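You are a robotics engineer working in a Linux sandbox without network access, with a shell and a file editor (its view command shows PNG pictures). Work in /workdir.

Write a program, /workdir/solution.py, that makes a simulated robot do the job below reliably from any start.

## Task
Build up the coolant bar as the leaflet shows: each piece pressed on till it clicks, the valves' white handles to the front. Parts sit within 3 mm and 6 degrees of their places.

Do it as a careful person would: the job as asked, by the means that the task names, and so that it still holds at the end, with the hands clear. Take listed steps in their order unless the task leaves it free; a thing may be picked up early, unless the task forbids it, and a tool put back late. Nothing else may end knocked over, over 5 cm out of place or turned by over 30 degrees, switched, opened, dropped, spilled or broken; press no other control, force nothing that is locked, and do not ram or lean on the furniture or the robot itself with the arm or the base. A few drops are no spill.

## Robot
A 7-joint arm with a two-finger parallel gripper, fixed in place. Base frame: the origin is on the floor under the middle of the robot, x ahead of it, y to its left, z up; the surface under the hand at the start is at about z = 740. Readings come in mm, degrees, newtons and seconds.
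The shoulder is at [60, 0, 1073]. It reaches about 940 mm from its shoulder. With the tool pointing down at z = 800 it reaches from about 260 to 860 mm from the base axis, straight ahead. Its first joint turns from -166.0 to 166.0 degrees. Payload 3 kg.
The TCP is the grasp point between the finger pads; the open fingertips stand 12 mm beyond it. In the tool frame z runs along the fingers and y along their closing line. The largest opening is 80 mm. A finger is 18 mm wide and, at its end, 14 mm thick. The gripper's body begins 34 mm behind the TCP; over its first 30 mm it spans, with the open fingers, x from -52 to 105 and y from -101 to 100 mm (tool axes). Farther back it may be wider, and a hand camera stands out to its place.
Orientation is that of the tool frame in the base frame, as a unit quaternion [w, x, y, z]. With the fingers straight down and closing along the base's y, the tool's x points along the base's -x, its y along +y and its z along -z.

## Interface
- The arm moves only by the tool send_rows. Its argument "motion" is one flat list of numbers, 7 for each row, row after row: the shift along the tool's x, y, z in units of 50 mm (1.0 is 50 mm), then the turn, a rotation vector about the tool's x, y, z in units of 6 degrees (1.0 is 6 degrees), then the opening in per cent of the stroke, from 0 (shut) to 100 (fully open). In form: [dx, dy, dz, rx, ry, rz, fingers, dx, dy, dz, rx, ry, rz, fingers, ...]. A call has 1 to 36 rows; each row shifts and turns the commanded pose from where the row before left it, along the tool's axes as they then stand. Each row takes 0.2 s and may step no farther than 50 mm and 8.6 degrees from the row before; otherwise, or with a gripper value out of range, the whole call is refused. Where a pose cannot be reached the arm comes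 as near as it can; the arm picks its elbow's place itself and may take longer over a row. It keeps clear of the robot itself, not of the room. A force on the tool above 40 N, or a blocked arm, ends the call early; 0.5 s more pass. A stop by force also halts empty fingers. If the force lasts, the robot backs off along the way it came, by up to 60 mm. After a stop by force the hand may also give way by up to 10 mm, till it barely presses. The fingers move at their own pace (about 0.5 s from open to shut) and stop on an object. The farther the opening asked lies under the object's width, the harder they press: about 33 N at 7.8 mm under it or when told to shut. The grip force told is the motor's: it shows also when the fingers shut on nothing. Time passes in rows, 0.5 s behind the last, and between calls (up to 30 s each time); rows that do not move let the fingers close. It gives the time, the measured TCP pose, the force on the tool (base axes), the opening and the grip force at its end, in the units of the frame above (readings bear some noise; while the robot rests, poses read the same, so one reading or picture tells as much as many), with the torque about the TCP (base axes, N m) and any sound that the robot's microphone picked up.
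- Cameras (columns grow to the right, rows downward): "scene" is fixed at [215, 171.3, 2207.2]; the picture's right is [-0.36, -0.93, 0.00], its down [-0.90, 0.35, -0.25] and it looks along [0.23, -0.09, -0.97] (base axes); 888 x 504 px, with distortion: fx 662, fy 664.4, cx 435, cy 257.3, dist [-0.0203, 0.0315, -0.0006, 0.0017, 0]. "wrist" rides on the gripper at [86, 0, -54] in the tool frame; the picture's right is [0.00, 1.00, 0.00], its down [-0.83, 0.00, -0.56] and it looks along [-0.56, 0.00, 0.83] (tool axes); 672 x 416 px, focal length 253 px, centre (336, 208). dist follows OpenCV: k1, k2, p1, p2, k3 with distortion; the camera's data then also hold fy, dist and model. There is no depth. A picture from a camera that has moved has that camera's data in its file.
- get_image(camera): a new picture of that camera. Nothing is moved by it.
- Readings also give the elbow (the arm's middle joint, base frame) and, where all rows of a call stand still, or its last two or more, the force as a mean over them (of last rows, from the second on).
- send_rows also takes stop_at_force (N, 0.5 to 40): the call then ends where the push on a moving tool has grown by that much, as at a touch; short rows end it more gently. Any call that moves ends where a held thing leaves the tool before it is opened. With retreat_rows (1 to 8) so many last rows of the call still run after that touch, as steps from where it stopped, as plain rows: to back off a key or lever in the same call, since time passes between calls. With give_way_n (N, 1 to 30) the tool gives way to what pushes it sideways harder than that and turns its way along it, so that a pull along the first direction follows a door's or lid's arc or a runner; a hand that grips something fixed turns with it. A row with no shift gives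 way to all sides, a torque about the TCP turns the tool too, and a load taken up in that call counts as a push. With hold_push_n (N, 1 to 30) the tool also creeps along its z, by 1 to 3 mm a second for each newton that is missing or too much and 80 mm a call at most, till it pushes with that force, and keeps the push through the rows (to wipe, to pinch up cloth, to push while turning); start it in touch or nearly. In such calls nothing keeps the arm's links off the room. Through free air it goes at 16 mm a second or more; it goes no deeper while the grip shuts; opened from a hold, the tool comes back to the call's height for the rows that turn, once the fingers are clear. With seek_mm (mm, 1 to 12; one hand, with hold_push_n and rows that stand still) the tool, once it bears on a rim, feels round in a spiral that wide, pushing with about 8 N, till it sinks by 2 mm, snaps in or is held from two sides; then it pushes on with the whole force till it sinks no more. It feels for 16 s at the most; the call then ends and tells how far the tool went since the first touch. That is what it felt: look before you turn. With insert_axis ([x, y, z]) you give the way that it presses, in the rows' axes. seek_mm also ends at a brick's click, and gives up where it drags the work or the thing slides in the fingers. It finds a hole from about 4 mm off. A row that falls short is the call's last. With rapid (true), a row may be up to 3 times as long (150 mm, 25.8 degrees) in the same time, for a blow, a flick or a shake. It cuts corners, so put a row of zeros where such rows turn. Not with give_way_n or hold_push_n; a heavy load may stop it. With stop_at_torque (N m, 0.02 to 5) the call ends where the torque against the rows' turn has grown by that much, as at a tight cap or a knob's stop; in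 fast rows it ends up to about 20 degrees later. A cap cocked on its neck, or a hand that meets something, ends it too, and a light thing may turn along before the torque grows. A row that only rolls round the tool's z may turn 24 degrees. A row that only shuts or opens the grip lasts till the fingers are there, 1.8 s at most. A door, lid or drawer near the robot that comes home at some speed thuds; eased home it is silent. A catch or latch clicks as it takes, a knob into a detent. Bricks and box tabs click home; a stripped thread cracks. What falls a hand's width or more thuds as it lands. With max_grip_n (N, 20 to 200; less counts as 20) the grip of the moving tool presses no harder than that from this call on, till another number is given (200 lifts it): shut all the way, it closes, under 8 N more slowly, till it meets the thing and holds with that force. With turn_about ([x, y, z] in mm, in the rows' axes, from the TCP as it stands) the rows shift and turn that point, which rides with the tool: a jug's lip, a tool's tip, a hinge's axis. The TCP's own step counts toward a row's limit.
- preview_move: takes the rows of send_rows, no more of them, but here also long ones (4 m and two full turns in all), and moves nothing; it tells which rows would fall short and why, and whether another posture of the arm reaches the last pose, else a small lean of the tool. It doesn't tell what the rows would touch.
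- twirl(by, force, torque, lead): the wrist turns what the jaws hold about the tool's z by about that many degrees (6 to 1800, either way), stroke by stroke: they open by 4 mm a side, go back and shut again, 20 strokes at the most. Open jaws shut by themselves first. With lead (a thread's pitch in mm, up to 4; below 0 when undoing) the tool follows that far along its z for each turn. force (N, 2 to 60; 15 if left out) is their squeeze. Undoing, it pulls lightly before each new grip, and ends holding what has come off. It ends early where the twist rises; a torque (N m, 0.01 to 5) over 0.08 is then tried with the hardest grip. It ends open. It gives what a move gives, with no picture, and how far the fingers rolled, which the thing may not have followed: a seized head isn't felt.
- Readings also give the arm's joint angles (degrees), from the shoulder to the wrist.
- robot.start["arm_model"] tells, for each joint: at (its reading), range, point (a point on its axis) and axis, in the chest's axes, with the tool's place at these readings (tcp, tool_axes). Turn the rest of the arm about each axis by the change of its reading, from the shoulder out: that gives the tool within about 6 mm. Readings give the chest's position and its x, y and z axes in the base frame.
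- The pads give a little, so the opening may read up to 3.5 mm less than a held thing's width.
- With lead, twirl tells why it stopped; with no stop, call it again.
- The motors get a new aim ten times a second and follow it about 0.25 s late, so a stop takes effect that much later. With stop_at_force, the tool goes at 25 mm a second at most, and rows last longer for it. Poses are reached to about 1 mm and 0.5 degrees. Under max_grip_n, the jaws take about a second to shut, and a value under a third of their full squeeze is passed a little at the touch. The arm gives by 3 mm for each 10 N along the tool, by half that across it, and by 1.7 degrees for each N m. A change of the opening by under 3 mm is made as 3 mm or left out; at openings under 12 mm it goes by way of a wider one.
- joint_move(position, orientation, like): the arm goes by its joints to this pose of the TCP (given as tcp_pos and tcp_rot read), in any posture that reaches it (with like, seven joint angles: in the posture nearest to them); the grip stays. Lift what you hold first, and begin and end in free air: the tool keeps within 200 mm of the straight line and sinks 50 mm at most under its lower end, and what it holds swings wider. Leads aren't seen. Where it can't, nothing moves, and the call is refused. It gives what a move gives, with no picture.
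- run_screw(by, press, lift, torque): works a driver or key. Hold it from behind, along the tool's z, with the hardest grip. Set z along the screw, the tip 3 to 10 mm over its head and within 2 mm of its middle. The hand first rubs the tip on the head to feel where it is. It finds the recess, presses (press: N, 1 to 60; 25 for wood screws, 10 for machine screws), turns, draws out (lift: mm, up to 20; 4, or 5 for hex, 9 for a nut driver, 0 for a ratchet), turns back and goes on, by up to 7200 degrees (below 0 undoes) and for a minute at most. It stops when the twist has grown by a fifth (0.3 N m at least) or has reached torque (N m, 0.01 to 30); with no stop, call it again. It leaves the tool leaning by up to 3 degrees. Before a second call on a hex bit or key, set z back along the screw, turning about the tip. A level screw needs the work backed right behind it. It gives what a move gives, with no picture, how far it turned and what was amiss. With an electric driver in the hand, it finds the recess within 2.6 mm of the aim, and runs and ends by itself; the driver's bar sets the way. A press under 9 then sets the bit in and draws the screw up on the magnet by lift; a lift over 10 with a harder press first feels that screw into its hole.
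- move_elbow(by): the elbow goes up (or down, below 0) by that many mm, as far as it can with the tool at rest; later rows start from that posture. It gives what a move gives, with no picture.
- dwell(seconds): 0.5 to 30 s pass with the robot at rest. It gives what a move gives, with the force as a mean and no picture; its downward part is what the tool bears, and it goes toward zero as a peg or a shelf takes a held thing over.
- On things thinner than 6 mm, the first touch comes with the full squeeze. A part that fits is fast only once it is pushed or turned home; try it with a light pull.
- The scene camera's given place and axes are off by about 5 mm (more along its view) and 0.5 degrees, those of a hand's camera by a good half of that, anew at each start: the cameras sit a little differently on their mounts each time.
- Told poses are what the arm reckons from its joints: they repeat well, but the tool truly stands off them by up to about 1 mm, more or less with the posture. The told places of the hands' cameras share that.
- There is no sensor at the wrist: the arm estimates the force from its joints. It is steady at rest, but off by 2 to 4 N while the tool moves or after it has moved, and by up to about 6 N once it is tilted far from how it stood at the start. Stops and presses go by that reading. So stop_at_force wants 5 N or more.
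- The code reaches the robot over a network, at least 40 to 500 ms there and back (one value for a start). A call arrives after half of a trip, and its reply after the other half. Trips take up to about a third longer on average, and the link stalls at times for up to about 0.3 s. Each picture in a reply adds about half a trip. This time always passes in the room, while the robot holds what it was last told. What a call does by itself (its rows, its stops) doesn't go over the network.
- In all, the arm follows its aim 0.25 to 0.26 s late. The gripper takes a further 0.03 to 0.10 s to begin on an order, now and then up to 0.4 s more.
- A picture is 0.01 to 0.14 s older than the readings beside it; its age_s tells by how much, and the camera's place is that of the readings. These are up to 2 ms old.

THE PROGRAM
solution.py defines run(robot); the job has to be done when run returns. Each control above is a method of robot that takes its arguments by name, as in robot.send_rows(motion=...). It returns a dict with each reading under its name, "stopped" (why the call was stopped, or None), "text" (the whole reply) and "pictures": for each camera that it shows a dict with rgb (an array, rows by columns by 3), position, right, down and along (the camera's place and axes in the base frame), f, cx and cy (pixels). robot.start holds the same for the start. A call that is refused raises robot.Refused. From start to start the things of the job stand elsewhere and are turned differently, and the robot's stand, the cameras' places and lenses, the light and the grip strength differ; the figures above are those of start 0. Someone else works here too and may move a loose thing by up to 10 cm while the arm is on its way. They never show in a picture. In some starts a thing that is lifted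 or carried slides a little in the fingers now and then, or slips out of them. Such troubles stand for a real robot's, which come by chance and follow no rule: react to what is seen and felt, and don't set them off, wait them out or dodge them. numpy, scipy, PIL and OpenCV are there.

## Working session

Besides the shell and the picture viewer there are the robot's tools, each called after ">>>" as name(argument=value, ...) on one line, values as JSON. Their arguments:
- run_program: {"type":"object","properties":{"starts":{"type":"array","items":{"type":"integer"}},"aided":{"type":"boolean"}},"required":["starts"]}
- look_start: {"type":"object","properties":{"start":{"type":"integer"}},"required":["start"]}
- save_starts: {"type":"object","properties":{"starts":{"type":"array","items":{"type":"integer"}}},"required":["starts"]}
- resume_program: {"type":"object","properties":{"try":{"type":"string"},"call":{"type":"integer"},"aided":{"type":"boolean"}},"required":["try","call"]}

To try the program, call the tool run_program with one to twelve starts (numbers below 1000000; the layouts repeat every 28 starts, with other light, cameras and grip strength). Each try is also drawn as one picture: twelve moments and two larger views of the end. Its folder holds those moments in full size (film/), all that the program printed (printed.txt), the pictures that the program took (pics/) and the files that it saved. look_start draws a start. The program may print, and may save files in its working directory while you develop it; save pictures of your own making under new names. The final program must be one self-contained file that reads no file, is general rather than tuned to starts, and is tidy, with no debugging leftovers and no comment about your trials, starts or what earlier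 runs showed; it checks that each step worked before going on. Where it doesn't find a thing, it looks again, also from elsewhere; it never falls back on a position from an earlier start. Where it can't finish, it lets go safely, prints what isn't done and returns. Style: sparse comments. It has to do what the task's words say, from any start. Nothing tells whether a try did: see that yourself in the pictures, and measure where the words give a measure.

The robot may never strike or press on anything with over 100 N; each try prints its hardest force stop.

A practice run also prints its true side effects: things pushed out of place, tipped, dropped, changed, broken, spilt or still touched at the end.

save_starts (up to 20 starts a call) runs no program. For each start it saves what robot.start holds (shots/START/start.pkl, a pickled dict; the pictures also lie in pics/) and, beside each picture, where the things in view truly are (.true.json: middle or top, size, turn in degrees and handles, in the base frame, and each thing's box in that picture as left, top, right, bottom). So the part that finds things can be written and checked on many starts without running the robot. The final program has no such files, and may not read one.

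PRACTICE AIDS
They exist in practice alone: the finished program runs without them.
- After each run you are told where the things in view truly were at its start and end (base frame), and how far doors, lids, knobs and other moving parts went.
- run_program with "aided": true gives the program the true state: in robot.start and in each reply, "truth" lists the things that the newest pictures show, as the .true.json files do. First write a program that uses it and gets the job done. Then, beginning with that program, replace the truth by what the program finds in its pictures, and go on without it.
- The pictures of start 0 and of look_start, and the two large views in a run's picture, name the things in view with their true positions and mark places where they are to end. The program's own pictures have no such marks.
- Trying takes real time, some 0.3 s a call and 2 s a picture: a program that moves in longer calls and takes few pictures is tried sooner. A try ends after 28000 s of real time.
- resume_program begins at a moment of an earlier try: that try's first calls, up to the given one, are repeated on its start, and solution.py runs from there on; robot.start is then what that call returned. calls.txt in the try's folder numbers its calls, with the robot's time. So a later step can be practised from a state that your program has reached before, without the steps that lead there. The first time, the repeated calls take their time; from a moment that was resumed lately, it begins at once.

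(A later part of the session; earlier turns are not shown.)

>>> run_program(starts=[8,9,11,12,1,10,3,5], aided=true)

```text
start 8: the program ran to its end; ended at 1360 s after 862 calls; force stops 0; side effects: none; picture: runs/014_start8/film.png
truly, at the start (base frame, mm): blanking cap middle [325.0, 803.0, 752.0], turned -67.0 degrees; red valve middle [374.0, 743.0, 764.0], turned 35.0 degrees; green valve middle [283.0, 551.0, 750.0], turned -38.0 degrees; yellow valve middle [376.0, 691.0, 781.0], turned -52.0 degrees; long jointed pipe middle [848.0, 292.0, 823.0], turned -44.0 degrees; short jointed pipe middle [805.0, 257.0, 765.0], turned -167.0 degrees; medium jointed pipe middle [593.0, 274.0, 753.0], turned -39.0 degrees; jet nozzle middle [612.0, 444.0, 749.0], turned 122.0 degrees; fan nozzle middle [491.0, 369.0, 750.0], turned -153.0 degrees; rose nozzle middle [787.0, 153.0, 756.0], turned -50.0 degrees; valve board middle [330.0, 712.0, 751.0], turned -64.0 degrees
truly, at the end (base frame, mm): blanking cap middle [504.0, 479.0, 803.0], turned -169.0 degrees; red valve middle [452.0, 519.0, 819.0], turned -47.0 degrees; green valve middle [544.0, 427.0, 819.0], turned -44.0 degrees; yellow valve middle [590.0, 382.0, 819.0], turned -46.0 degrees; long jointed pipe middle [458.0, 524.0, 906.0], turned -65.0 degrees; short jointed pipe middle [549.0, 432.0, 864.0], turned -86.0 degrees; medium jointed pipe middle [596.0, 387.0, 885.0], turned -61.0 degrees; jet nozzle middle [457.0, 524.0, 990.0], turned -60.0 degrees; fan nozzle middle [549.0, 432.0, 902.0], turned 135.0 degrees; rose nozzle middle [596.0, 387.0, 941.0], turned 136.0 degrees
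The coolant bar is built.
t 1359.3 mounted 10

start 9: the program ran to its end; ended at 1353 s after 957 calls; force stops 0; side effects: none; picture: runs/014_start9/film.png
truly, at the start (base frame, mm): blanking cap middle [880.0, 311.0, 752.0], turned 122.0 degrees; red valve middle [694.0, 162.0, 781.0], turned -127.0 degrees; green valve middle [563.0, 154.0, 761.0], turned -86.0 degrees; yellow valve middle [635.0, 103.0, 765.0], turned 163.0 degrees; long jointed pipe middle [759.0, -341.0, 823.0], turned -87.0 degrees; short jointed pipe middle [797.0, -485.0, 753.0], turned 14.0 degrees; medium jointed pipe middle [692.0, -203.0, 753.0], turned -119.0 degrees; jet nozzle middle [838.0, -240.0, 749.0], turned -62.0 degrees; fan nozzle middle [803.0, -119.0, 750.0], turned 88.0 degrees; rose nozzle middle [561.0, -439.0, 759.0], turned -80.0 degrees; valve board middle [645.0, 151.0, 751.0], turned -127.0 degrees
truly, at the end (base frame, mm): blanking cap middle [745.0, -18.0, 803.0], turned 104.0 degrees; red valve middle [737.0, 47.0, 819.0], turned -87.0 degrees; green valve middle [737.0, -82.0, 820.0], turned -90.0 degrees; yellow valve middle [737.0, -148.0, 819.0], turned -90.0 degrees; long jointed pipe middle [745.0, 47.0, 906.0], turned -101.0 degrees; short jointed pipe middle [745.0, -82.0, 864.0], turned -105.0 degrees; medium jointed pipe middle [744.0, -148.0, 885.0], turned -75.0 degrees; jet nozzle middle [744.0, 47.0, 989.0], turned -135.0 degrees; fan nozzle middle [745.0, -82.0, 902.0], turned 87.0 degrees; rose nozzle middle [744.0, -148.0, 941.0], turned -16.0 degrees; valve board middle [645.0, 151.0, 751.0], turned -127.0 degrees
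Trying again: a move was stopped: stopped in row 7: the held thing left the tool; the commanded pose is now the measured one.
Trying again: something has been moved.
Trying again: a move was stopped: stopped in row 6: the held thing left the tool; the commanded pose is now the measured one.
The coolant bar is built.
t 1353.2 mounted 10

start 11: the program ran to its end; ended at 1524 s after 1023 calls; force stops 0; side effects: none; picture: runs/014_start11/film.png
truly, at the start (base frame, mm): blanking cap middle [329.0, 588.0, 752.0], turned 149.0 degrees; red valve middle [349.0, 806.0, 781.0], turned -64.0 degrees; green valve middle [267.0, 697.0, 757.0], turned -116.0 degrees; yellow valve middle [384.0, 737.0, 781.0], turned -52.0 degrees; long jointed pipe middle [725.0, 288.0, 823.0], turned -47.0 degrees; short jointed pipe middle [629.0, 186.0, 753.0], turned 96.0 degrees; medium jointed pipe middle [552.0, 582.0, 753.0], turned -35.0 degrees; jet nozzle middle [630.0, 366.0, 754.0], turned 44.0 degrees; fan nozzle middle [851.0, 237.0, 750.0], turned -138.0 degrees; rose nozzle middle [771.0, 103.0, 759.0], turned 16.0 degrees
truly, at the end (base frame, mm): blanking cap middle [504.0, 550.0, 803.0], turned -122.0 degrees; red valve middle [452.0, 590.0, 820.0], turned -46.0 degrees; green valve middle [544.0, 498.0, 819.0], turned -44.0 degrees; yellow valve middle [590.0, 452.0, 819.0], turned -46.0 degrees; long jointed pipe middle [458.0, 596.0, 907.0], turned 64.0 degrees; short jointed pipe middle [550.0, 503.0, 863.0], turned -163.0 degrees; medium jointed pipe middle [596.0, 457.0, 885.0], turned 145.0 degrees; jet nozzle middle [457.0, 596.0, 990.0], turned -106.0 degrees; fan nozzle middle [550.0, 503.0, 902.0], turned 135.0 degrees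; rose nozzle middle [595.0, 456.0, 941.0], turned -171.0 degrees
Trying again: a move was stopped: the held thing left the tool; the commanded pose is now the measured one.
Trying again: a move was stopped: stopped in row 5: the held thing left the tool; the commanded pose is now the measured one.
The coolant bar is built.
t 1524.0 mounted 10

start 12: the program ran to its end; ended at 2306 s after 1105 calls; force stops 0; side effects: none; picture: runs/014_start12/film.png
truly, at the start (base frame, mm): blanking cap middle [441.0, 540.0, 752.0], turned 63.0 degrees; red valve middle [307.0, 671.0, 761.0], turned 151.0 degrees; green valve middle [202.0, 574.0, 750.0], turned 163.0 degrees; yellow valve middle [347.0, 581.0, 781.0], turned -65.0 degrees; long jointed pipe middle [871.0, 252.0, 823.0], turned -42.0 degrees; short jointed pipe middle [630.0, 185.0, 753.0], turned -164.0 degrees; medium jointed pipe middle [803.0, 256.0, 765.0], turned 90.0 degrees; jet nozzle middle [553.0, 494.0, 749.0], turned 91.0 degrees; fan nozzle middle [436.0, 395.0, 750.0], turned 130.0 degrees; rose nozzle middle [607.0, 232.0, 759.0], turned 155.0 degrees; valve board middle [307.0, 612.0, 751.0], turned -77.0 degrees
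truly, at the end (base frame, mm): blanking cap middle [539.0, 444.0, 803.0], turned -106.0 degrees; red valve middle [488.0, 484.0, 820.0], turned -43.0 degrees; green valve middle [579.0, 392.0, 819.0], turned -45.0 degrees; yellow valve middle [626.0, 346.0, 819.0], turned -44.0 degrees; long jointed pipe middle [494.0, 489.0, 907.0], turned -45.0 degrees; short jointed pipe middle [585.0, 398.0, 863.0], turned -60.0 degrees; medium jointed pipe middle [632.0, 352.0, 885.0], turned -79.0 degrees; jet nozzle middle [596.0, 470.0, 751.0], turned 124.0 degrees; fan nozzle middle [585.0, 397.0, 901.0], turned 134.0 degrees; rose nozzle middle [632.0, 352.0, 940.0], turned 105.0 degrees
Trying again: a move was stopped: stopped in row 6: the held thing left the tool; the commanded pose is now the measured one.
Trying again: the jet can't be reached.
Trying again: the jet can't be reached.
Trying again: the jet can't be reached.
Trying again: the jet can't be reached.
Trying again: the jet can't be reached.
Trying again: the jet can't be reached.
Trying again: the jet can't be reached.
Trying again: the jet can't be reached.
Trying again: the jet can't be reached.
Trying again: the jet can't be reached.
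Trying again: the jet can't be reached.
Trying again: the jet can't be reached.
Trying again: the jet can't be reached.
Trying again: the jet can't be reached.
Trying again: the jet can't be reached.
Not done: the jet is not on.
t 2304.7 mounted 9

start 1: the program ran to its end; ended at 2060 s after 1112 calls; force stops 0; side effects: none; picture: runs/014_start1/film.png
truly, at the start (base frame, mm): blanking cap middle [663.0, 463.0, 752.0], turned 97.0 degrees; red valve middle [664.0, 389.0, 765.0], turned 57.0 degrees; green valve middle [577.0, 288.0, 781.0], turned -93.0 degrees; yellow valve middle [656.0, 297.0, 781.0], turned -69.0 degrees; long jointed pipe middle [655.0, -260.0, 823.0], turned -90.0 degrees; short jointed pipe middle [516.0, -125.0, 753.0], turned -118.0 degrees; medium jointed pipe middle [674.0, 144.0, 753.0], turned 26.0 degrees; jet nozzle middle [552.0, -396.0, 749.0], turned -50.0 degrees; fan nozzle middle [539.0, 109.0, 750.0], turned 79.0 degrees; rose nozzle middle [740.0, -273.0, 759.0], turned 144.0 degrees; pipe board middle [615.0, -260.0, 751.0], turned -90.0 degrees
truly, at the end (base frame, mm): blanking cap middle [595.0, 83.0, 803.0], turned -12.0 degrees; red valve middle [587.0, 148.0, 820.0], turned -91.0 degrees; green valve middle [587.0, 17.0, 819.0], turned -89.0 degrees; yellow valve middle [587.0, -47.0, 819.0], turned -91.0 degrees; long jointed pipe middle [595.0, 148.0, 906.0], turned -7.0 degrees; short jointed pipe middle [595.0, 18.0, 864.0], turned -92.0 degrees; medium jointed pipe middle [596.0, -48.0, 885.0], turned -104.0 degrees; jet nozzle middle [595.0, 149.0, 992.0], turned -16.0 degrees; fan nozzle middle [595.0, 18.0, 902.0], turned 90.0 degrees; rose nozzle middle [596.0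, -48.0, 940.0], turned 104.0 degrees; pipe board middle [615.0, -260.0, 751.0], turned -90.0 degrees
Trying again: something has been moved.
Trying again: the green valve can't be reached to set it right.
Trying again: the green valve can't be reached to set it right.
Trying again: the green valve can't be reached to set it right.
The coolant bar is built.
t 2059.1 mounted 10

start 10: the program ran to its end; ended at 942 s after 716 calls; force stops 0; side effects: none; picture: runs/014_start10/film.png
truly, at the start (base frame, mm): blanking cap middle [215.0, 786.0, 752.0], turned -96.0 degrees; red valve middle [215.0, 632.0, 765.0], turned -117.0 degrees; green valve middle [227.0, 526.0, 781.0], turned -54.0 degrees; yellow valve middle [283.0, 583.0, 781.0], turned -30.0 degrees; long jointed pipe middle [718.0, 279.0, 823.0], turned -45.0 degrees; short jointed pipe middle [539.0, 272.0, 753.0], turned -51.0 degrees; medium jointed pipe middle [561.0, 312.0, 757.0], turned -150.0 degrees; jet nozzle middle [827.0, 201.0, 749.0], turned -154.0 degrees; fan nozzle middle [772.0, 151.0, 750.0], turned -155.0 degrees; rose nozzle middle [626.0, 166.0, 759.0], turned 99.0 degrees; valve board middle [232.0, 586.0, 751.0], turned -42.0 degrees; leaflet middle [525.0, 710.0, 873.0], turned -53.0 degrees
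truly, at the end (base frame, mm): blanking cap middle [433.0, 479.0, 803.0], turned 138.0 degrees; red valve middle [382.0, 519.0, 819.0], turned -43.0 degrees; green valve middle [474.0, 427.0, 820.0], turned -44.0 degrees; yellow valve middle [520.0, 381.0, 819.0], turned -45.0 degrees; long jointed pipe middle [387.0, 525.0, 906.0], turned -112.0 degrees; short jointed pipe middle [480.0, 433.0, 864.0], turned -71.0 degrees; medium jointed pipe middle [525.0, 387.0, 885.0], turned -124.0 degrees; jet nozzle middle [388.0, 525.0, 989.0], turned -38.0 degrees; fan nozzle middle [480.0, 433.0, 902.0], turned 135.0 degrees; rose nozzle middle [525.0, 387.0, 941.0], turned -75.0 degrees; valve board middle [232.0, 586.0, 751.0], turned -42.0 degrees
Trying again: a move was stopped: the held thing left the tool; the commanded pose is now the measured one.
The coolant bar is built.
t 942.1 mounted 10

start 3: the program ran to its end; ended at 2551 s after 1613 calls; force stops 0; side effects: none; picture: runs/014_start3/film.png
truly, at the start (base frame, mm): blanking cap middle [487.0, 610.0, 752.0], turned 151.0 degrees; red valve middle [318.0, 747.0, 781.0], turned -50.0 degrees; green valve middle [224.0, 623.0, 750.0], turned 61.0 degrees; yellow valve middle [444.0, 632.0, 750.0], turned 156.0 degrees; long jointed pipe middle [740.0, 343.0, 823.0], turned -47.0 degrees; short jointed pipe middle [832.0, 385.0, 753.0], turned 105.0 degrees; medium jointed pipe middle [580.0, 529.0, 753.0], turned 90.0 degrees; jet nozzle middle [798.0, 418.0, 749.0], turned 124.0 degrees; fan nozzle middle [673.0, 157.0, 750.0], turned -58.0 degrees; rose nozzle middle [533.0, 297.0, 759.0], turned -2.0 degrees; valve board middle [319.0, 697.0, 751.0], turned -50.0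 degrees; leaflet middle [582.0, 774.0, 873.0], turned -43.0 degrees
truly, at the end (base frame, mm): blanking cap middle [433.0, 550.0, 803.0], turned 100.0 degrees; red valve middle [382.0, 590.0, 819.0], turned -44.0 degrees; green valve middle [474.0, 498.0, 820.0], turned -43.0 degrees; yellow valve middle [519.0, 452.0, 819.0], turned -44.0 degrees; long jointed pipe middle [387.0, 595.0, 906.0], turned 118.0 degrees; short jointed pipe middle [479.0, 505.0, 864.0], turned -148.0 degrees; medium jointed pipe middle [525.0, 458.0, 885.0], turned -50.0 degrees; jet nozzle middle [386.0, 595.0, 989.0], turned -44.0 degrees; fan nozzle middle [479.0, 505.0, 902.0], turned 135.0 degrees; rose nozzle middle [524.0, 458.0, 941.0], turned 44.0 degrees
Trying again: the green valve is not on its ball.
Trying again: the green valve is not on its ball.
Trying again: the green valve is not on its ball.
Trying again: the green valve is not on its ball.
Trying again: the green valve is not on its ball.
Trying again: the green valve is not on its ball.
Trying again: the green valve is not on its ball.
Trying again: the green valve is not on its ball.
Trying again: the green valve is not on its ball.
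Trying again: a move was stopped: stopped in row 6: the held thing left the tool; the commanded pose is now the measured one.
Trying again: the green valve is not on its ball.
Trying again: the fingers met something on their way to the fan.
The coolant bar is built.
t 2550.9 mounted 10

start 5: the program ran to its end; ended at 1442 s after 1005 calls; force stops 0; side effects: none; picture: runs/014_start5/film.png
truly, at the start (base frame, mm): blanking cap middle [484.0, 364.0, 752.0], turned -123.0 degrees; red valve middle [359.0, 680.0, 761.0], turned 111.0 degrees; green valve middle [285.0, 484.0, 750.0], turned -146.0 degrees; yellow valve middle [476.0, 590.0, 750.0], turned 159.0 degrees; long jointed pipe middle [789.0, 179.0, 823.0], turned -56.0 degrees; short jointed pipe middle [698.0, 310.0, 753.0], turned -175.0 degrees; medium jointed pipe middle [770.0, 9.0, 753.0], turned 179.0 degrees; jet nozzle middle [858.0, 272.0, 749.0], turned 38.0 degrees; fan nozzle middle [787.0, 305.0, 750.0], turned -52.0 degrees; rose nozzle middle [520.0, 227.0, 759.0], turned -151.0 degrees
truly, at the end (base frame, mm): blanking cap middle [504.0, 408.0, 803.0], turned 165.0 degrees; red valve middle [452.0, 449.0, 819.0], turned -44.0 degrees; green valve middle [544.0, 357.0, 820.0], turned -45.0 degrees; yellow valve middle [590.0, 311.0, 819.0], turned -47.0 degrees; long jointed pipe middle [458.0, 454.0, 906.0], turned 92.0 degrees; short jointed pipe middle [550.0, 363.0, 864.0], turned -91.0 degrees; medium jointed pipe middle [596.0, 317.0, 885.0], turned -45.0 degrees; jet nozzle middle [458.0, 455.0, 990.0], turned -63.0 degrees; fan nozzle middle [551.0, 364.0, 902.0], turned 132.0 degrees; rose nozzle middle [596.0, 317.0, 940.0], turned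 -10.0 degrees
Trying again: the fingers met something on their way to the yellow valve.
Trying again: the arm fell short.
Trying again: the arm fell short.
Trying again: the arm fell short.
Trying again: the arm fell short.
The coolant bar is built.
t 1441.6 mounted 10
```

```bash
cd /workdir && ls && wc -l src/*.py && cat dev/lg.sh && cat mk.sh
```

```text
__pycache__
dev
mk.sh
pics
runs
shots
solution.py
src
start0
v
  235 src/a_base.py
  119 src/b_shapes.py
  232 src/c_vision.py
  388 src/d_scene.py
  399 src/e_plan.py
   92 src/f_arm.py
  552 src/g_job.py
 2017 total
#!/bin/bash
# lg.sh run start [-v]
f=/workdir/runs/$1_start$2/log.txt
grep -v '^  *File\|^    [a-z~^ ]*[~^]\|Traceback\|^    [a-z]\|^$' $f | if [ "$3" = -v ]; then cat; else grep -v 'send_rows stopped None \[\]'; fi | sed 's/  */ /g; s/\[ /[/g; s/ \]/]/g; s/; the commanded pose is now the measured one//'
#!/bin/bash
cd /workdir; cat src/[a-y]_*.py > solution.py
[ "$1" = final ] || cat dev/hook.py >> solution.py
python3 -m py_compile solution.py && python3 -c "exec(open('solution.py').read())" && wc -l solution.py
```

```bash
cd /workdir && cat src/g_job.py
```

```text
# ---------------------------------------------------------------- the job

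STACKS = {BLACK: ["cap"], RED: ["red valve", "long pipe", "jet"], GREEN: ["green valve", "short pipe", "fan"],
          YELLOW: ["yellow valve", "medium pipe", "rose"]}
STEPS = [["cap"], ["red valve", "green valve", "yellow valve"], ["short pipe", "medium pipe", "long pipe"],
         ["fan", "rose", "jet"]]
PORT_OF = {name: port for port, stack in STACKS.items() for name in stack}

# Camera stations: mm ahead of the robot and left of the bar's middle, height, bearing and pitch.
OVERVIEW = [(430, -35, 1130, 0, 56), (430, 295, 1130, 15, 56), (720, 305, 1170, 190, 90), (720, -35, 1170, 180, 90),
            (720, -375, 1170, 170, 90), (430, -365, 1130, -15, 56)]
OUTSKIRTS = [(500, -600, 1130, -40, 70), (330, -250, 1130, -20, 85), (330, 0, 1130, 0, 85), (330, 250, 1130, 20, 85),
             (500, 550, 1130, 40, 70), (650, 150, 1130, 30, 56), (650, -200, 1130, -30, 56)]


@dataclass
class Load:
    name: str
    grip: np.ndarray
    width: float
    opening: float


class Job:
    def __init__(self, robot):
        self.robot, self.arm, self.lens, self.load = robot, Arm(robot), None, None
        self.bearing = bench_heading(robot.start["pictures"]["scene"])
        self.scene = Scene(self.bearing)
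        self.things, self.mounted = self.scene.things, self.scene.mounted
        self.planner = Planner(self.scene, self.arm)
        self.shunned = {name: [] for name in PARTS}
        self.shifts, self.judged = dict.fromkeys(PARTS, 0), dict.fromkeys(PARTS, np.zeros(3))
        self.unchecked, self.reviewed = [], False

    # ---- where things belong

    def place(self, name):
        stack = STACKS[PORT_OF[name]]
        rise = sum(PARTS[below].length - SEAT - 6.6 for below in stack[:stack.index(name)])
        return self.things["bar"].T @ pose(p=(PORTS[PORT_OF[name]], 0, PORT_HEIGHT + rise))

    def goals(self, name):
        period = {"valve": 360, "fan": 180}.get(kind(name), 15)
        return [(1.5 * (yaw % period > 0), self.place(name) @ pose(turn(EZ, yaw))) for yaw in range(0, 360, 15)]

    def stack(self, port):
        return [name for name in STACKS[port] if name in self.mounted]

    def righted(self, name, keep_spin=False):
        """The pose that a mounted part should have, at the height that it has."""
        T, place = self.things[name].T, self.place(name)
        R = swing(T[:3, 2], EZ) @ T[:3, :3]
        if keyed(name) and not keep_spin:
            flipped = name == "fan" and R[:, 0] @ place[:3, 0] < 0
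            R = place[:3, :3] @ turn(EZ, 180 * flipped)
        ball = apply(T, SEAT * EZ)
        return pose(R, np.r_[place[:2, 3], ball[2] - SEAT])

    def misfit(self, name):
        """How far a mounted part is off its place, as a share of what is let pass."""
        T, right, shape = self.things[name].T, self.righted(name), PARTS[name]
        awaits = kind(name) in ("valve", "pipe") and name == self.stack(PORT_OF[name])[-1]
        point = EZ * (shape.length - 6.6) if awaits else shape.middle
        offset = np.linalg.norm(apply(T, point) - apply(right, point))
        return max(offset / (1.4 if awaits else 1.7), apart(T, right)[1] / 3.4)

    # ---- moving and looking

    def travel(self, q):
        balls, bodies = hand(self.arm.width), self.scene.others()
        if self.load:
            balls = np.r_[balls, carried(inverse(self.load.grip), hull(PARTS[self.load.name]))]
        for leeway in range(4):
            try:
                return self.arm.travel(self.planner.route(self.arm.q, q, balls, bodies, leeway))
            except Refusal:
                if leeway == 3:
                    raise

    def view(self):
        picture = self.robot.get_image(camera="wrist")["pictures"]["wrist"]
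        self.lens = self.lens or Lens(picture["rgb"])
        return View(picture, self.arm.width, self.lens)

    def look(self, choices):
        """A picture from the first of these tool poses that is within easy reach, in a list; or none."""
        bodies = self.scene.others()
        for limit in (3, 14):
            for T in choices:
                if self.planner.room(carried(T[None], hand(80)), bodies, 20)[0] > 15:
                    found = self.planner.posture(T, [], bodies)
                    if found and found[0] < limit:
                        self.travel(found[1])
                        return [self.view()]
        return []

    def tour(self, stations):
        bar, views = self.things["bar"].T, []
        for ahead, left, height, bearing, pitch in stations:
            spot = bar[:3, 1] * ahead + bar[:3, 0] * (bar[:3, 0] @ bar[:3, 3] - left)
            views += self.look([camera_at(spot * scale + height * EZ, heading(bar[:3, 1]) + bearing, pitch)
                                for scale in (1, 0.92, 0.84)])
        return views

    def find_bar(self):
        for aside in (0, 30, -30, 60, -60, 100, -100, 140, -140):
            bearing = self.bearing + aside
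            views = self.look([camera_at(level(bearing) * 430 + 1130 * EZ, bearing, 56)])
            if views and self.scene.find_bar(views):
                self.scene.centre_on(heading(self.things["bar"].middle))
                return
        raise Trouble("the bar was not found")

    def calibrate(self, views):
        joints = [free(body) if name in PARTS else flat(body, 0.4) for name, body in self.things.items()]
        adjust(views, joints, self.scene.others(), (6, 4, 3, 2, 2), wobble=0.4, calibrate=True)
        for view in views:
            view.mask_hand()

    def first_survey(self):
        self.find_bar()
        views = self.tour(OVERVIEW)
        self.scene.find_bar(views)
        self.scene.find_boards(views)
        self.calibrate(views)
        self.scene.find_all(views)
        top, back = apply(self.things["bar"].T, PORT_HEIGHT * EZ), heading(self.things["bar"].T[:3, 1])
        for bearing, pitch in ((-75, 56), (0, 30), (75, 56), (180, 80)):
            views += self.look([vantage(top, back + bearing + aside, pitch, distance)
                                for distance in (190, 240, 300) for aside in (0, 15, -15)])
        self.calibrate(views)
        self.survey(views)

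    def survey(self, views=None):
        """Finds all loose things anew."""
        self.arm.grip(80)
        views = views or self.tour(OVERVIEW)
        if self.scene.find_all(views):
            self.scene.find_all(views + self.tour(OUTSKIRTS))

    # ---- the stacks on the bar

    def fit_stack(self, port, views, lift=0.3, spinning=tuple(PARTS)):
        """Fits a stack as a chain of ball joints, with the pictures tied to the bar. Returns each part's share."""
        names = self.stack(port)
        bodies = [self.things[name] for name in names]
        joints = [([self.things["bar"]], pose(), np.zeros(6))]
        for i, (name, body) in enumerate(zip(names, bodies)):
            joints.append((bodies[i:], pose(p=apply(body.T, SEAT * EZ)), np.array([0.03, 0.03, lift, 5, 5, 0])))
            if keyed(name) and name in spinning:
                joints.append(([body], body.T, np.array([0, 0, 0, 0, 0, 10])))
        return adjust(views, joints, self.scene.others(), (7, 5, 3, 2, 2), wobble=1.0)[1:]

    def rechain(self, port, views=()):
        """Seats each part of a stack on the ball below it; with views, at the tilt that they show."""
        ball = apply(self.things["bar"].T, (PORTS[port], 0, PORT_HEIGHT + SEAT))
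        for name in self.stack(port):
            body = self.things[name]
            body.T = shifted(body.T, ball - apply(body.T, SEAT * EZ))
            if views:
                leans = corners(np.arange(-40, 41, 2.5), np.arange(-40, 41, 2.5), (0,))
                R = turn(leans + 1e-6 * EX, np.linalg.norm(leans, axis=1)) @ swing(body.T[:3, 2], EZ) @ body.T[:3, :3]
                body.T = seek(name, pose(R, ball - SEAT * R[:, :, 2]), views)
            ball = apply(body.T, (body.shape.length - 6.6) * EZ)

    def inspect(self, port):
        """Measures a stack from two sides. Parts that are not seated on it no longer count as mounted."""
        names = self.stack(port)
        top = apply(self.place(names[-1]), PARTS[names[-1]].length * EZ)
        span, back = top[2] - BENCH - 40, heading(self.things["bar"].T[:3, 1])
        self.arm.grip(80)
        views = []
        for side in np.array([1, -1]) * (np.sign(self.arm.T[:3, 0] @ self.things["bar"].T[:3, 0]) or 1):
            views += self.look([vantage(top - span * 0.4 * EZ, back + side * bearing, pitch, 125 + 0.45 * span + extra)
                                for extra in (0, 40, 90) for pitch in (36, 48) for bearing in (42, 28, 56)])
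        if not views:
            raise Trouble("a stack could not be looked at")
        self.rechain(port)
        bodies, fits = [self.things[name] for name in names], []
        for tries in range(4):
            if tries == 2:
                if max(min(shares) for shares, _ in fits) > 0.65:
                    break
                self.rechain(port, views)
            for name in filter(keyed, names if tries else ()):
                spin(self.things[name], views)
            fits.append((self.fit_stack(port, views), [body.T for body in bodies]))
        seated = max(fits, key=lambda fit: sum(fit[0]))[1]
        for body, T in zip(bodies, seated):
            body.T = T
        for i, share in enumerate(self.fit_stack(port, views, lift=4)):
            if share < 0.35 or bodies[i].T[2, 3] - seated[i][2, 3] > 3.5:
                self.mounted -= set(names[i:])
                if share < 0.6 or names[i + 1:]:
                    raise Trouble(f"the {names[i]} is not on its ball")
            else:
                bodies[i].T = seated[i]

    def straighten(self, name, keep_spin):
        """Steers the gripped part of a stack to its place, by sight."""
        body, port = self.things[name], PORT_OF[name]
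        spinning = [name] if angle(self.arm.T[:3, 2], -EZ) < 50 else []
        for _ in range(3):
            view = self.view()
            if self.fit_stack(port, [view], spinning=spinning)[self.stack(port).index(name)] < 0.45:
                break
            right = self.righted(name, keep_spin)
            ends = np.outer((SEAT, body.shape.length), EZ)
            if np.linalg.norm(apply(right, ends) - apply(body.T, ends), axis=1).max() < 0.6 and apart(right, body.T)[1] < 1.2:
                break
            self.steer(name, right, view.shift)

    def steer(self, name, T, shift):
        body = self.things[name]
        goal = shifted(T @ inverse(body.T) @ shifted(self.arm.T, shift), -shift)
        self.arm.move(goal, 3)
        body.T = T
        names = self.stack(PORT_OF[name])
        if names.index(name):
            below = self.things[names[names.index(name) - 1]]
            foot = apply(below.T, SEAT * EZ)
            below.T = turned(below.T, swing(below.T[:3, 2], apply(T, SEAT * EZ) - foot), foot)
        self.rechain(PORT_OF[name])

    def trim(self, name):
        """Grips a mounted part again and sets it right."""
        right, body = self.righted(name), self.things[name]
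        plan = self.planner.plan(name, nudge=right @ inverse(body.T), shun=self.shunned[name])
        if plan is None:
            raise Trouble(f"the {name} can't be reached to set it right")
        self.shunned[name].append(plan.start.T)
        self.arm.grip(plan.opening)
        self.travel(plan.start.back)
        self.arm.move(backed(plan.start.T, NEAR))
        shift = self.anchor(self.view(), PORT_OF[name])
        self.close_on(name, plan, shift)
        self.steer(name, right, shift)
        self.straighten(name, False)
        self.let_go(plan.opening)

    def true_up(self, port):
        for tries in range(7 * bool(self.stack(port))):
            self.inspect(port)
            askew = [name for name in self.stack(port) if self.misfit(name) > (1 if tries < 3 else 1.25)]
            if not askew or tries == 6:
                return
            self.trim(askew[0])

    def anchor(self, view, port):
        """How far the hand truly is off its told place, judged by the bar and a stack on it."""
        bodies = [self.things[name] for name in ["bar"] + self.stack(port)]
        others = self.scene.others()
        if self.load:
            others.append(Body(PARTS[self.load.name], view.tool @ inverse(self.load.grip)))
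        adjust([view], [(bodies, pose(), np.zeros(6))], others, (6, 4, 3, 2), wobble=0.7)
        return view.shift

    # ---- taking and putting

    def reach(self, T, name):
        self.arm.settle(backed(T, 24))
        self.arm.move(T, 5, stop_at_force=10)
        if apart(self.arm.T, T)[0] > 3:
            raise Trouble(f"the fingers met something on their way to the {name}")

    def close_on(self, name, plan, shift=np.zeros(3)):
        arm = self.arm
        arm.grip(plan.opening)
        self.reach(shifted(plan.start.T, -shift), name)
        arm.grip(0)
        if abs(arm.width - plan.width + 0.5) > 2.8:
            self.let_go(plan.opening)
            raise Trouble(f"the grip missed the {name}")

    def let_go(self, opening):
        self.arm.grip(opening)
        self.load = None
        self.arm.move(backed(self.arm.T, 25), 8)
        self.arm.move(backed(self.arm.T, FAR - 25))

    def watch(self, name, plan):
        """Two pictures on the way in, to check a loose part and its neighbours."""
        self.arm.grip(plan.opening)
        self.travel(plan.start.back)
        views, middle = [], self.things[name].middle
        for distance in (FAR, NEAR):
            if views:
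                self.arm.move(backed(plan.start.T, distance))
            views.append(self.view())
            if self.scene.disturbed(views[-1], middle):
                raise Trouble("something has been moved")
        self.scene.find_close(name, views)
        if name not in self.things:
            raise Trouble(f"the {name} is not where it was")

    def take(self, name, plan, goals):
        """Picks a part up. Returns False if, seen from close by, it can't be taken to these goals."""
        for _ in range(3):
            self.watch(name, plan)
            earlier, plan = plan, self.planner.plan(name, goals, like=plan.start.T, shun=self.shunned[name])
            shift, rot = apart(plan.start.T, earlier.start.T) if plan else (np.inf, np.inf)
            if shift < 16 and rot < 20:
                break
            self.arm.move(backed(earlier.start.T, FAR))
            if plan is None:
                return False
        else:
            raise Trouble(f"the {name} could not be made out")
        self.shunned[name].append(plan.start.T)
        self.arm.move(backed(plan.start.T, NEAR))
        self.close_on(name, plan)
        self.load = Load(name, plan.grip, plan.width, plan.opening)
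        del self.things[name]
        self.arm.move(shifted(self.arm.T, LIFT * EZ), 10)
        return True

    def in_hand(self, view):
        """Where the tool is in the held part's frame."""
        load, tool = self.load, view.tool
        if self.arm.width < load.width - 7:
            raise Trouble(f"the {load.name} has slipped out")
        held, pads = tool @ inverse(load.grip), backed(tool, -4)

        def fit(T):
            body = Body(Shape([piece for piece in PARTS[load.name].pieces if piece[0] != WHITE]), T)
            joint = [body], pads, np.array([1, 0.3, 1, 0.3, 2, 0.3])
            return adjust([view], [joint], self.scene.others(), (10, 7, 5, 3, 2, 2))[0], body.T

        share, T = fit(held)
        if share < 0.55:
            slides = np.array([twist((x, 0, z, 0, tilt, 0)) for x, z, tilt in
                               corners(np.arange(-12, 13, 3), np.arange(-9, 13, 3), np.arange(-50, 51, 5))])
            other_share, other = fit(seek(load.name, pads @ slides @ inverse(pads) @ held, [view]))
            T = other if other_share > max(share + 0.2, 0.55) else T if share > 0.3 else held
        if np.linalg.norm(apply(inverse(held), pads[:3, 3])) < 20 and apart(T, held)[1] < 9:
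            T = shifted(held, apply(T, SEAT * EZ) - apply(held, SEAT * EZ))
        return inverse(T) @ tool

    def holds_fast(self, view):
        """Measures the part in the hand anew, and tells whether it still sits about as it did."""
        before, self.load.grip = self.load.grip, self.in_hand(view)
        shift, rot = apart(self.load.grip, before)
        return shift < 3.5 and rot < 5

    def carry(self, goals):
        """Brings the held part over one of these goals, and returns that."""
        load = self.load
        for _ in range(3):
            stance = self.planner.landing(load.name, load.grip, load.width, load.opening, goals)
            if stance is None:
                break
            self.travel(stance.up)
            goal = stance.T @ inverse(load.grip)
            if self.holds_fast(self.view()):
                return goal
        raise Trouble(f"the {load.name} can't be set down as it is held")

    def mount(self):
        """Presses the held part onto its ball."""
        arm, load, name = self.arm, self.load, self.load.name
        port = PORT_OF[name]
        for _ in range(3):
            home = self.carry(self.goals(name))
            for body in (self.things[below] for below in self.stack(port)[-1:]):
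                home = pose(home[:3, :3], apply(body.T, (body.shape.length - 6.6) * EZ) - SEAT * EZ)
            arm.move(shifted(home @ load.grip, 24 * EZ), 12)
            view = self.view()
            if self.holds_fast(view):
                break
            arm.move(shifted(arm.T, (LIFT - 24) * EZ), 12)
        else:
            raise Trouble(f"the {name} keeps sliding in the fingers")
        T = shifted(home @ load.grip, -self.anchor(view, port))
        self.unchecked.append(port)
        depth = level(heading(T[:3, 3] - view.eye))  # the one way in which the picture can't place the part
        for offset in (0, 2.6, -2.6):
            arm.move(shifted(arm.T, max(T[2, 3] + 14 - arm.T[2, 3], 0) * EZ), 6)
            arm.settle(shifted(T, 14 * EZ + offset * depth), 6)
            if arm.press(shifted(T, offset * depth)):
                break
        else:
            raise Trouble(f"the {name} did not click")
        self.things[name] = Body(PARTS[name], home)
        self.mounted.add(name)
        self.load, self.shunned[name] = None, []
        self.straighten(name, apart(home, self.righted(name))[1] > 10)
        self.let_go(load.opening)

    def park(self):
        """Puts the held part down on a free stretch of the bench."""
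        arm, load = self.arm, self.load
        goal = self.carry(self.planner.parking(load.name, load.grip))
        arm.move(shifted(goal @ load.grip, 12 * EZ), 10)
        arm.move(goal @ load.grip, 3, stop_at_force=7)
        self.things[load.name] = Body(PARTS[load.name], self.scene.rested(load.name, arm.T @ inverse(load.grip)))
        self.shunned[load.name] = []
        self.let_go(load.opening)

    def relocate(self, name):
        """Lifts a part to a free stretch of the bench. Returns whether there was a way to try."""
        goals = self.planner.parking(name)
        plan = self.planner.plan(name, goals, shun=self.shunned[name])
        if plan and self.take(name, plan, goals):
            self.park()
        return plan is not None

    def push(self, name):
        """Pushes a part out of a corner. Returns whether there was a way to try."""
        arm, plan = self.arm, self.planner.shove(name)
        if plan:
            self.watch(name, plan)
            arm.move(backed(plan.start.T, FAR))
            plan = self.planner.shove(name)
        if plan is None:
            return False
        self.travel(plan.start.back)
        self.reach(plan.start.T, name)
        arm.move(plan.end.T, 4, stop_at_force=9)
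        arm.move(shifted(arm.T, 2 * unit((plan.start.T - plan.end.T)[:3, 3])))
        self.let_go(0)
        self.survey()
        return True

    def loosen(self, names):
        """Makes one of these parts easier to take: by lifting it, by pushing it, or by clearing a neighbour away."""
        loose = [name for name in PARTS if name in self.things and name not in self.mounted]
        beside = [other for other in loose for name in names if other not in names
                  and self.things[other].distance(self.things[name].middle[None])[0] < 70]
        for way, choice in ((self.relocate, names), (self.push, names), (self.relocate, beside)):
            for name in choice:
                if self.shifts[name] < 6 and way(name):
                    self.shifts[name] += 1
                    return True
        return False

    # ---- the order of work

    def outlook(self, name):
        """A planner for the bench as it will be when this part's turn comes."""
        scene, order = copy.copy(self.scene), list(itertools.chain(*STEPS))
        scene.things = {**self.things, **{n: Body(PARTS[n], self.place(n)) for n in order[:order.index(name)]}}
        return Planner(scene, self.arm)

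    def clear_ahead(self, name):
        """Moves a part now if the stacks would later stand in the way of taking it."""
        later = self.outlook(name)
        plan = later.plan(name, self.goals(name))
        if self.shifts[name] < 4 and (plan is None or plan.cost > 14):
            self.shifts[name] += 1
            if self.relocate(name) or not (plan or later.plan(name, later.parking(name))) and self.push(name):
                return
        self.judged[name] = self.things[name].middle

    def advance(self, names):
        """Mounts one of these parts, or makes one of them easier to take."""
        for name in names:
            plan = self.planner.plan(name, self.goals(name), shun=self.shunned[name])
            if plan:
                if self.take(name, plan, self.goals(name)):
                    self.mount()
                else:
                    self.loosen([name])
                return
        if not self.loosen(names):
            raise Trouble(f"the {names[0]} can't be reached")

    def search_place(self, name):
        """Looks for a part that is nowhere on the bench on its own ball."""
        self.things[name] = Body(PARTS[name], self.place(name))
        self.mounted.add(name)
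        self.unchecked.append(PORT_OF[name])

    def proceed(self):
        """Does the next thing that is to be done. Returns False if there is none."""
        waiting = [[name for name in step if name not in self.mounted] for step in STEPS]
        loose = list(itertools.chain(*waiting))
        unjudged = [name for name in loose if name in self.things
                    and np.linalg.norm(self.things[name].middle - self.judged[name]) > 8]
        if "bar" not in self.things:
            self.first_survey()
        elif self.unchecked:
            self.true_up(self.unchecked[0])
            del self.unchecked[0]
        elif unjudged:
            self.clear_ahead(unjudged[0])
        elif loose:
            due = next(step for step in waiting if step)
            found = [name for name in due if name in self.things]
            if found:
                self.advance(found)
            else:
                self.search_place(due[0])
        elif not self.reviewed:
            self.unchecked, self.reviewed = list(STACKS), True
        else:
            return False
        return True

    def withdraw(self):
        """Gets the hand out into free air by the clearest way, and empties it."""
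        arm, load, bodies = self.arm, self.load, self.scene.others()
        if load and arm.width > load.width - 7:
            arm.move(shifted(arm.T, 30 * EZ), 6, stop_at_force=25)
            self.park()
            return
        self.load = None
        if arm.opening == 0 and arm.width > 3:
            arm.grip(min(arm.width + 9, 80))
        balls, back = hand(arm.width), -arm.T[:3, 2]
        if self.planner.room(carried(arm.T[None], hand(80)), bodies, 30)[0] < 25:
            paths = [line(arm.T, shifted(arm.T, 70 * unit(way)), 7) for way in (back, EZ, back + EZ, back + 0.3 * EZ)]
            rooms = [self.planner.room(carried(path, balls), bodies, 15).sum() - 100 * (follow(arm.q, path) is None)
                     for path in paths]
            arm.move(paths[int(np.argmax(rooms))][-1], 6, stop_at_force=20)

    def recover(self):
        self.withdraw()
        if "bar" in self.things:
            self.survey()

    def build(self):
        troubles, shaken = 0, False
        while troubles < 16:
            try:
                if shaken:
                    self.recover()
                    shaken = False
                elif not self.proceed():
                    break
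            except Trouble as trouble:
                print(f"Trying again: {trouble}.")
                troubles, shaken = troubles + 1, True
        self.finish()

    def finish(self):
        """Leaves the hand empty and clear, and tells what isn't done."""
        try:
            self.withdraw()
            if "bar" in self.things:
                self.tour(OVERVIEW[:1])
        except Trouble as trouble:
            print(f"The hand could not be drawn back: {trouble}.")
        faults = [f"the {name} is not on" for name in PARTS if name not in self.mounted]
        faults += [f"the {name} sits askew" for name in self.mounted if self.misfit(name) > 1.6]
        faults += [f"the {STACKS[port][0]}'s stack is unchecked" for port in self.unchecked]
        print("Not done: " + ", ".join(faults) + "." if faults else "The coolant bar is built.")


def run(robot):
    Job(robot).build()
```

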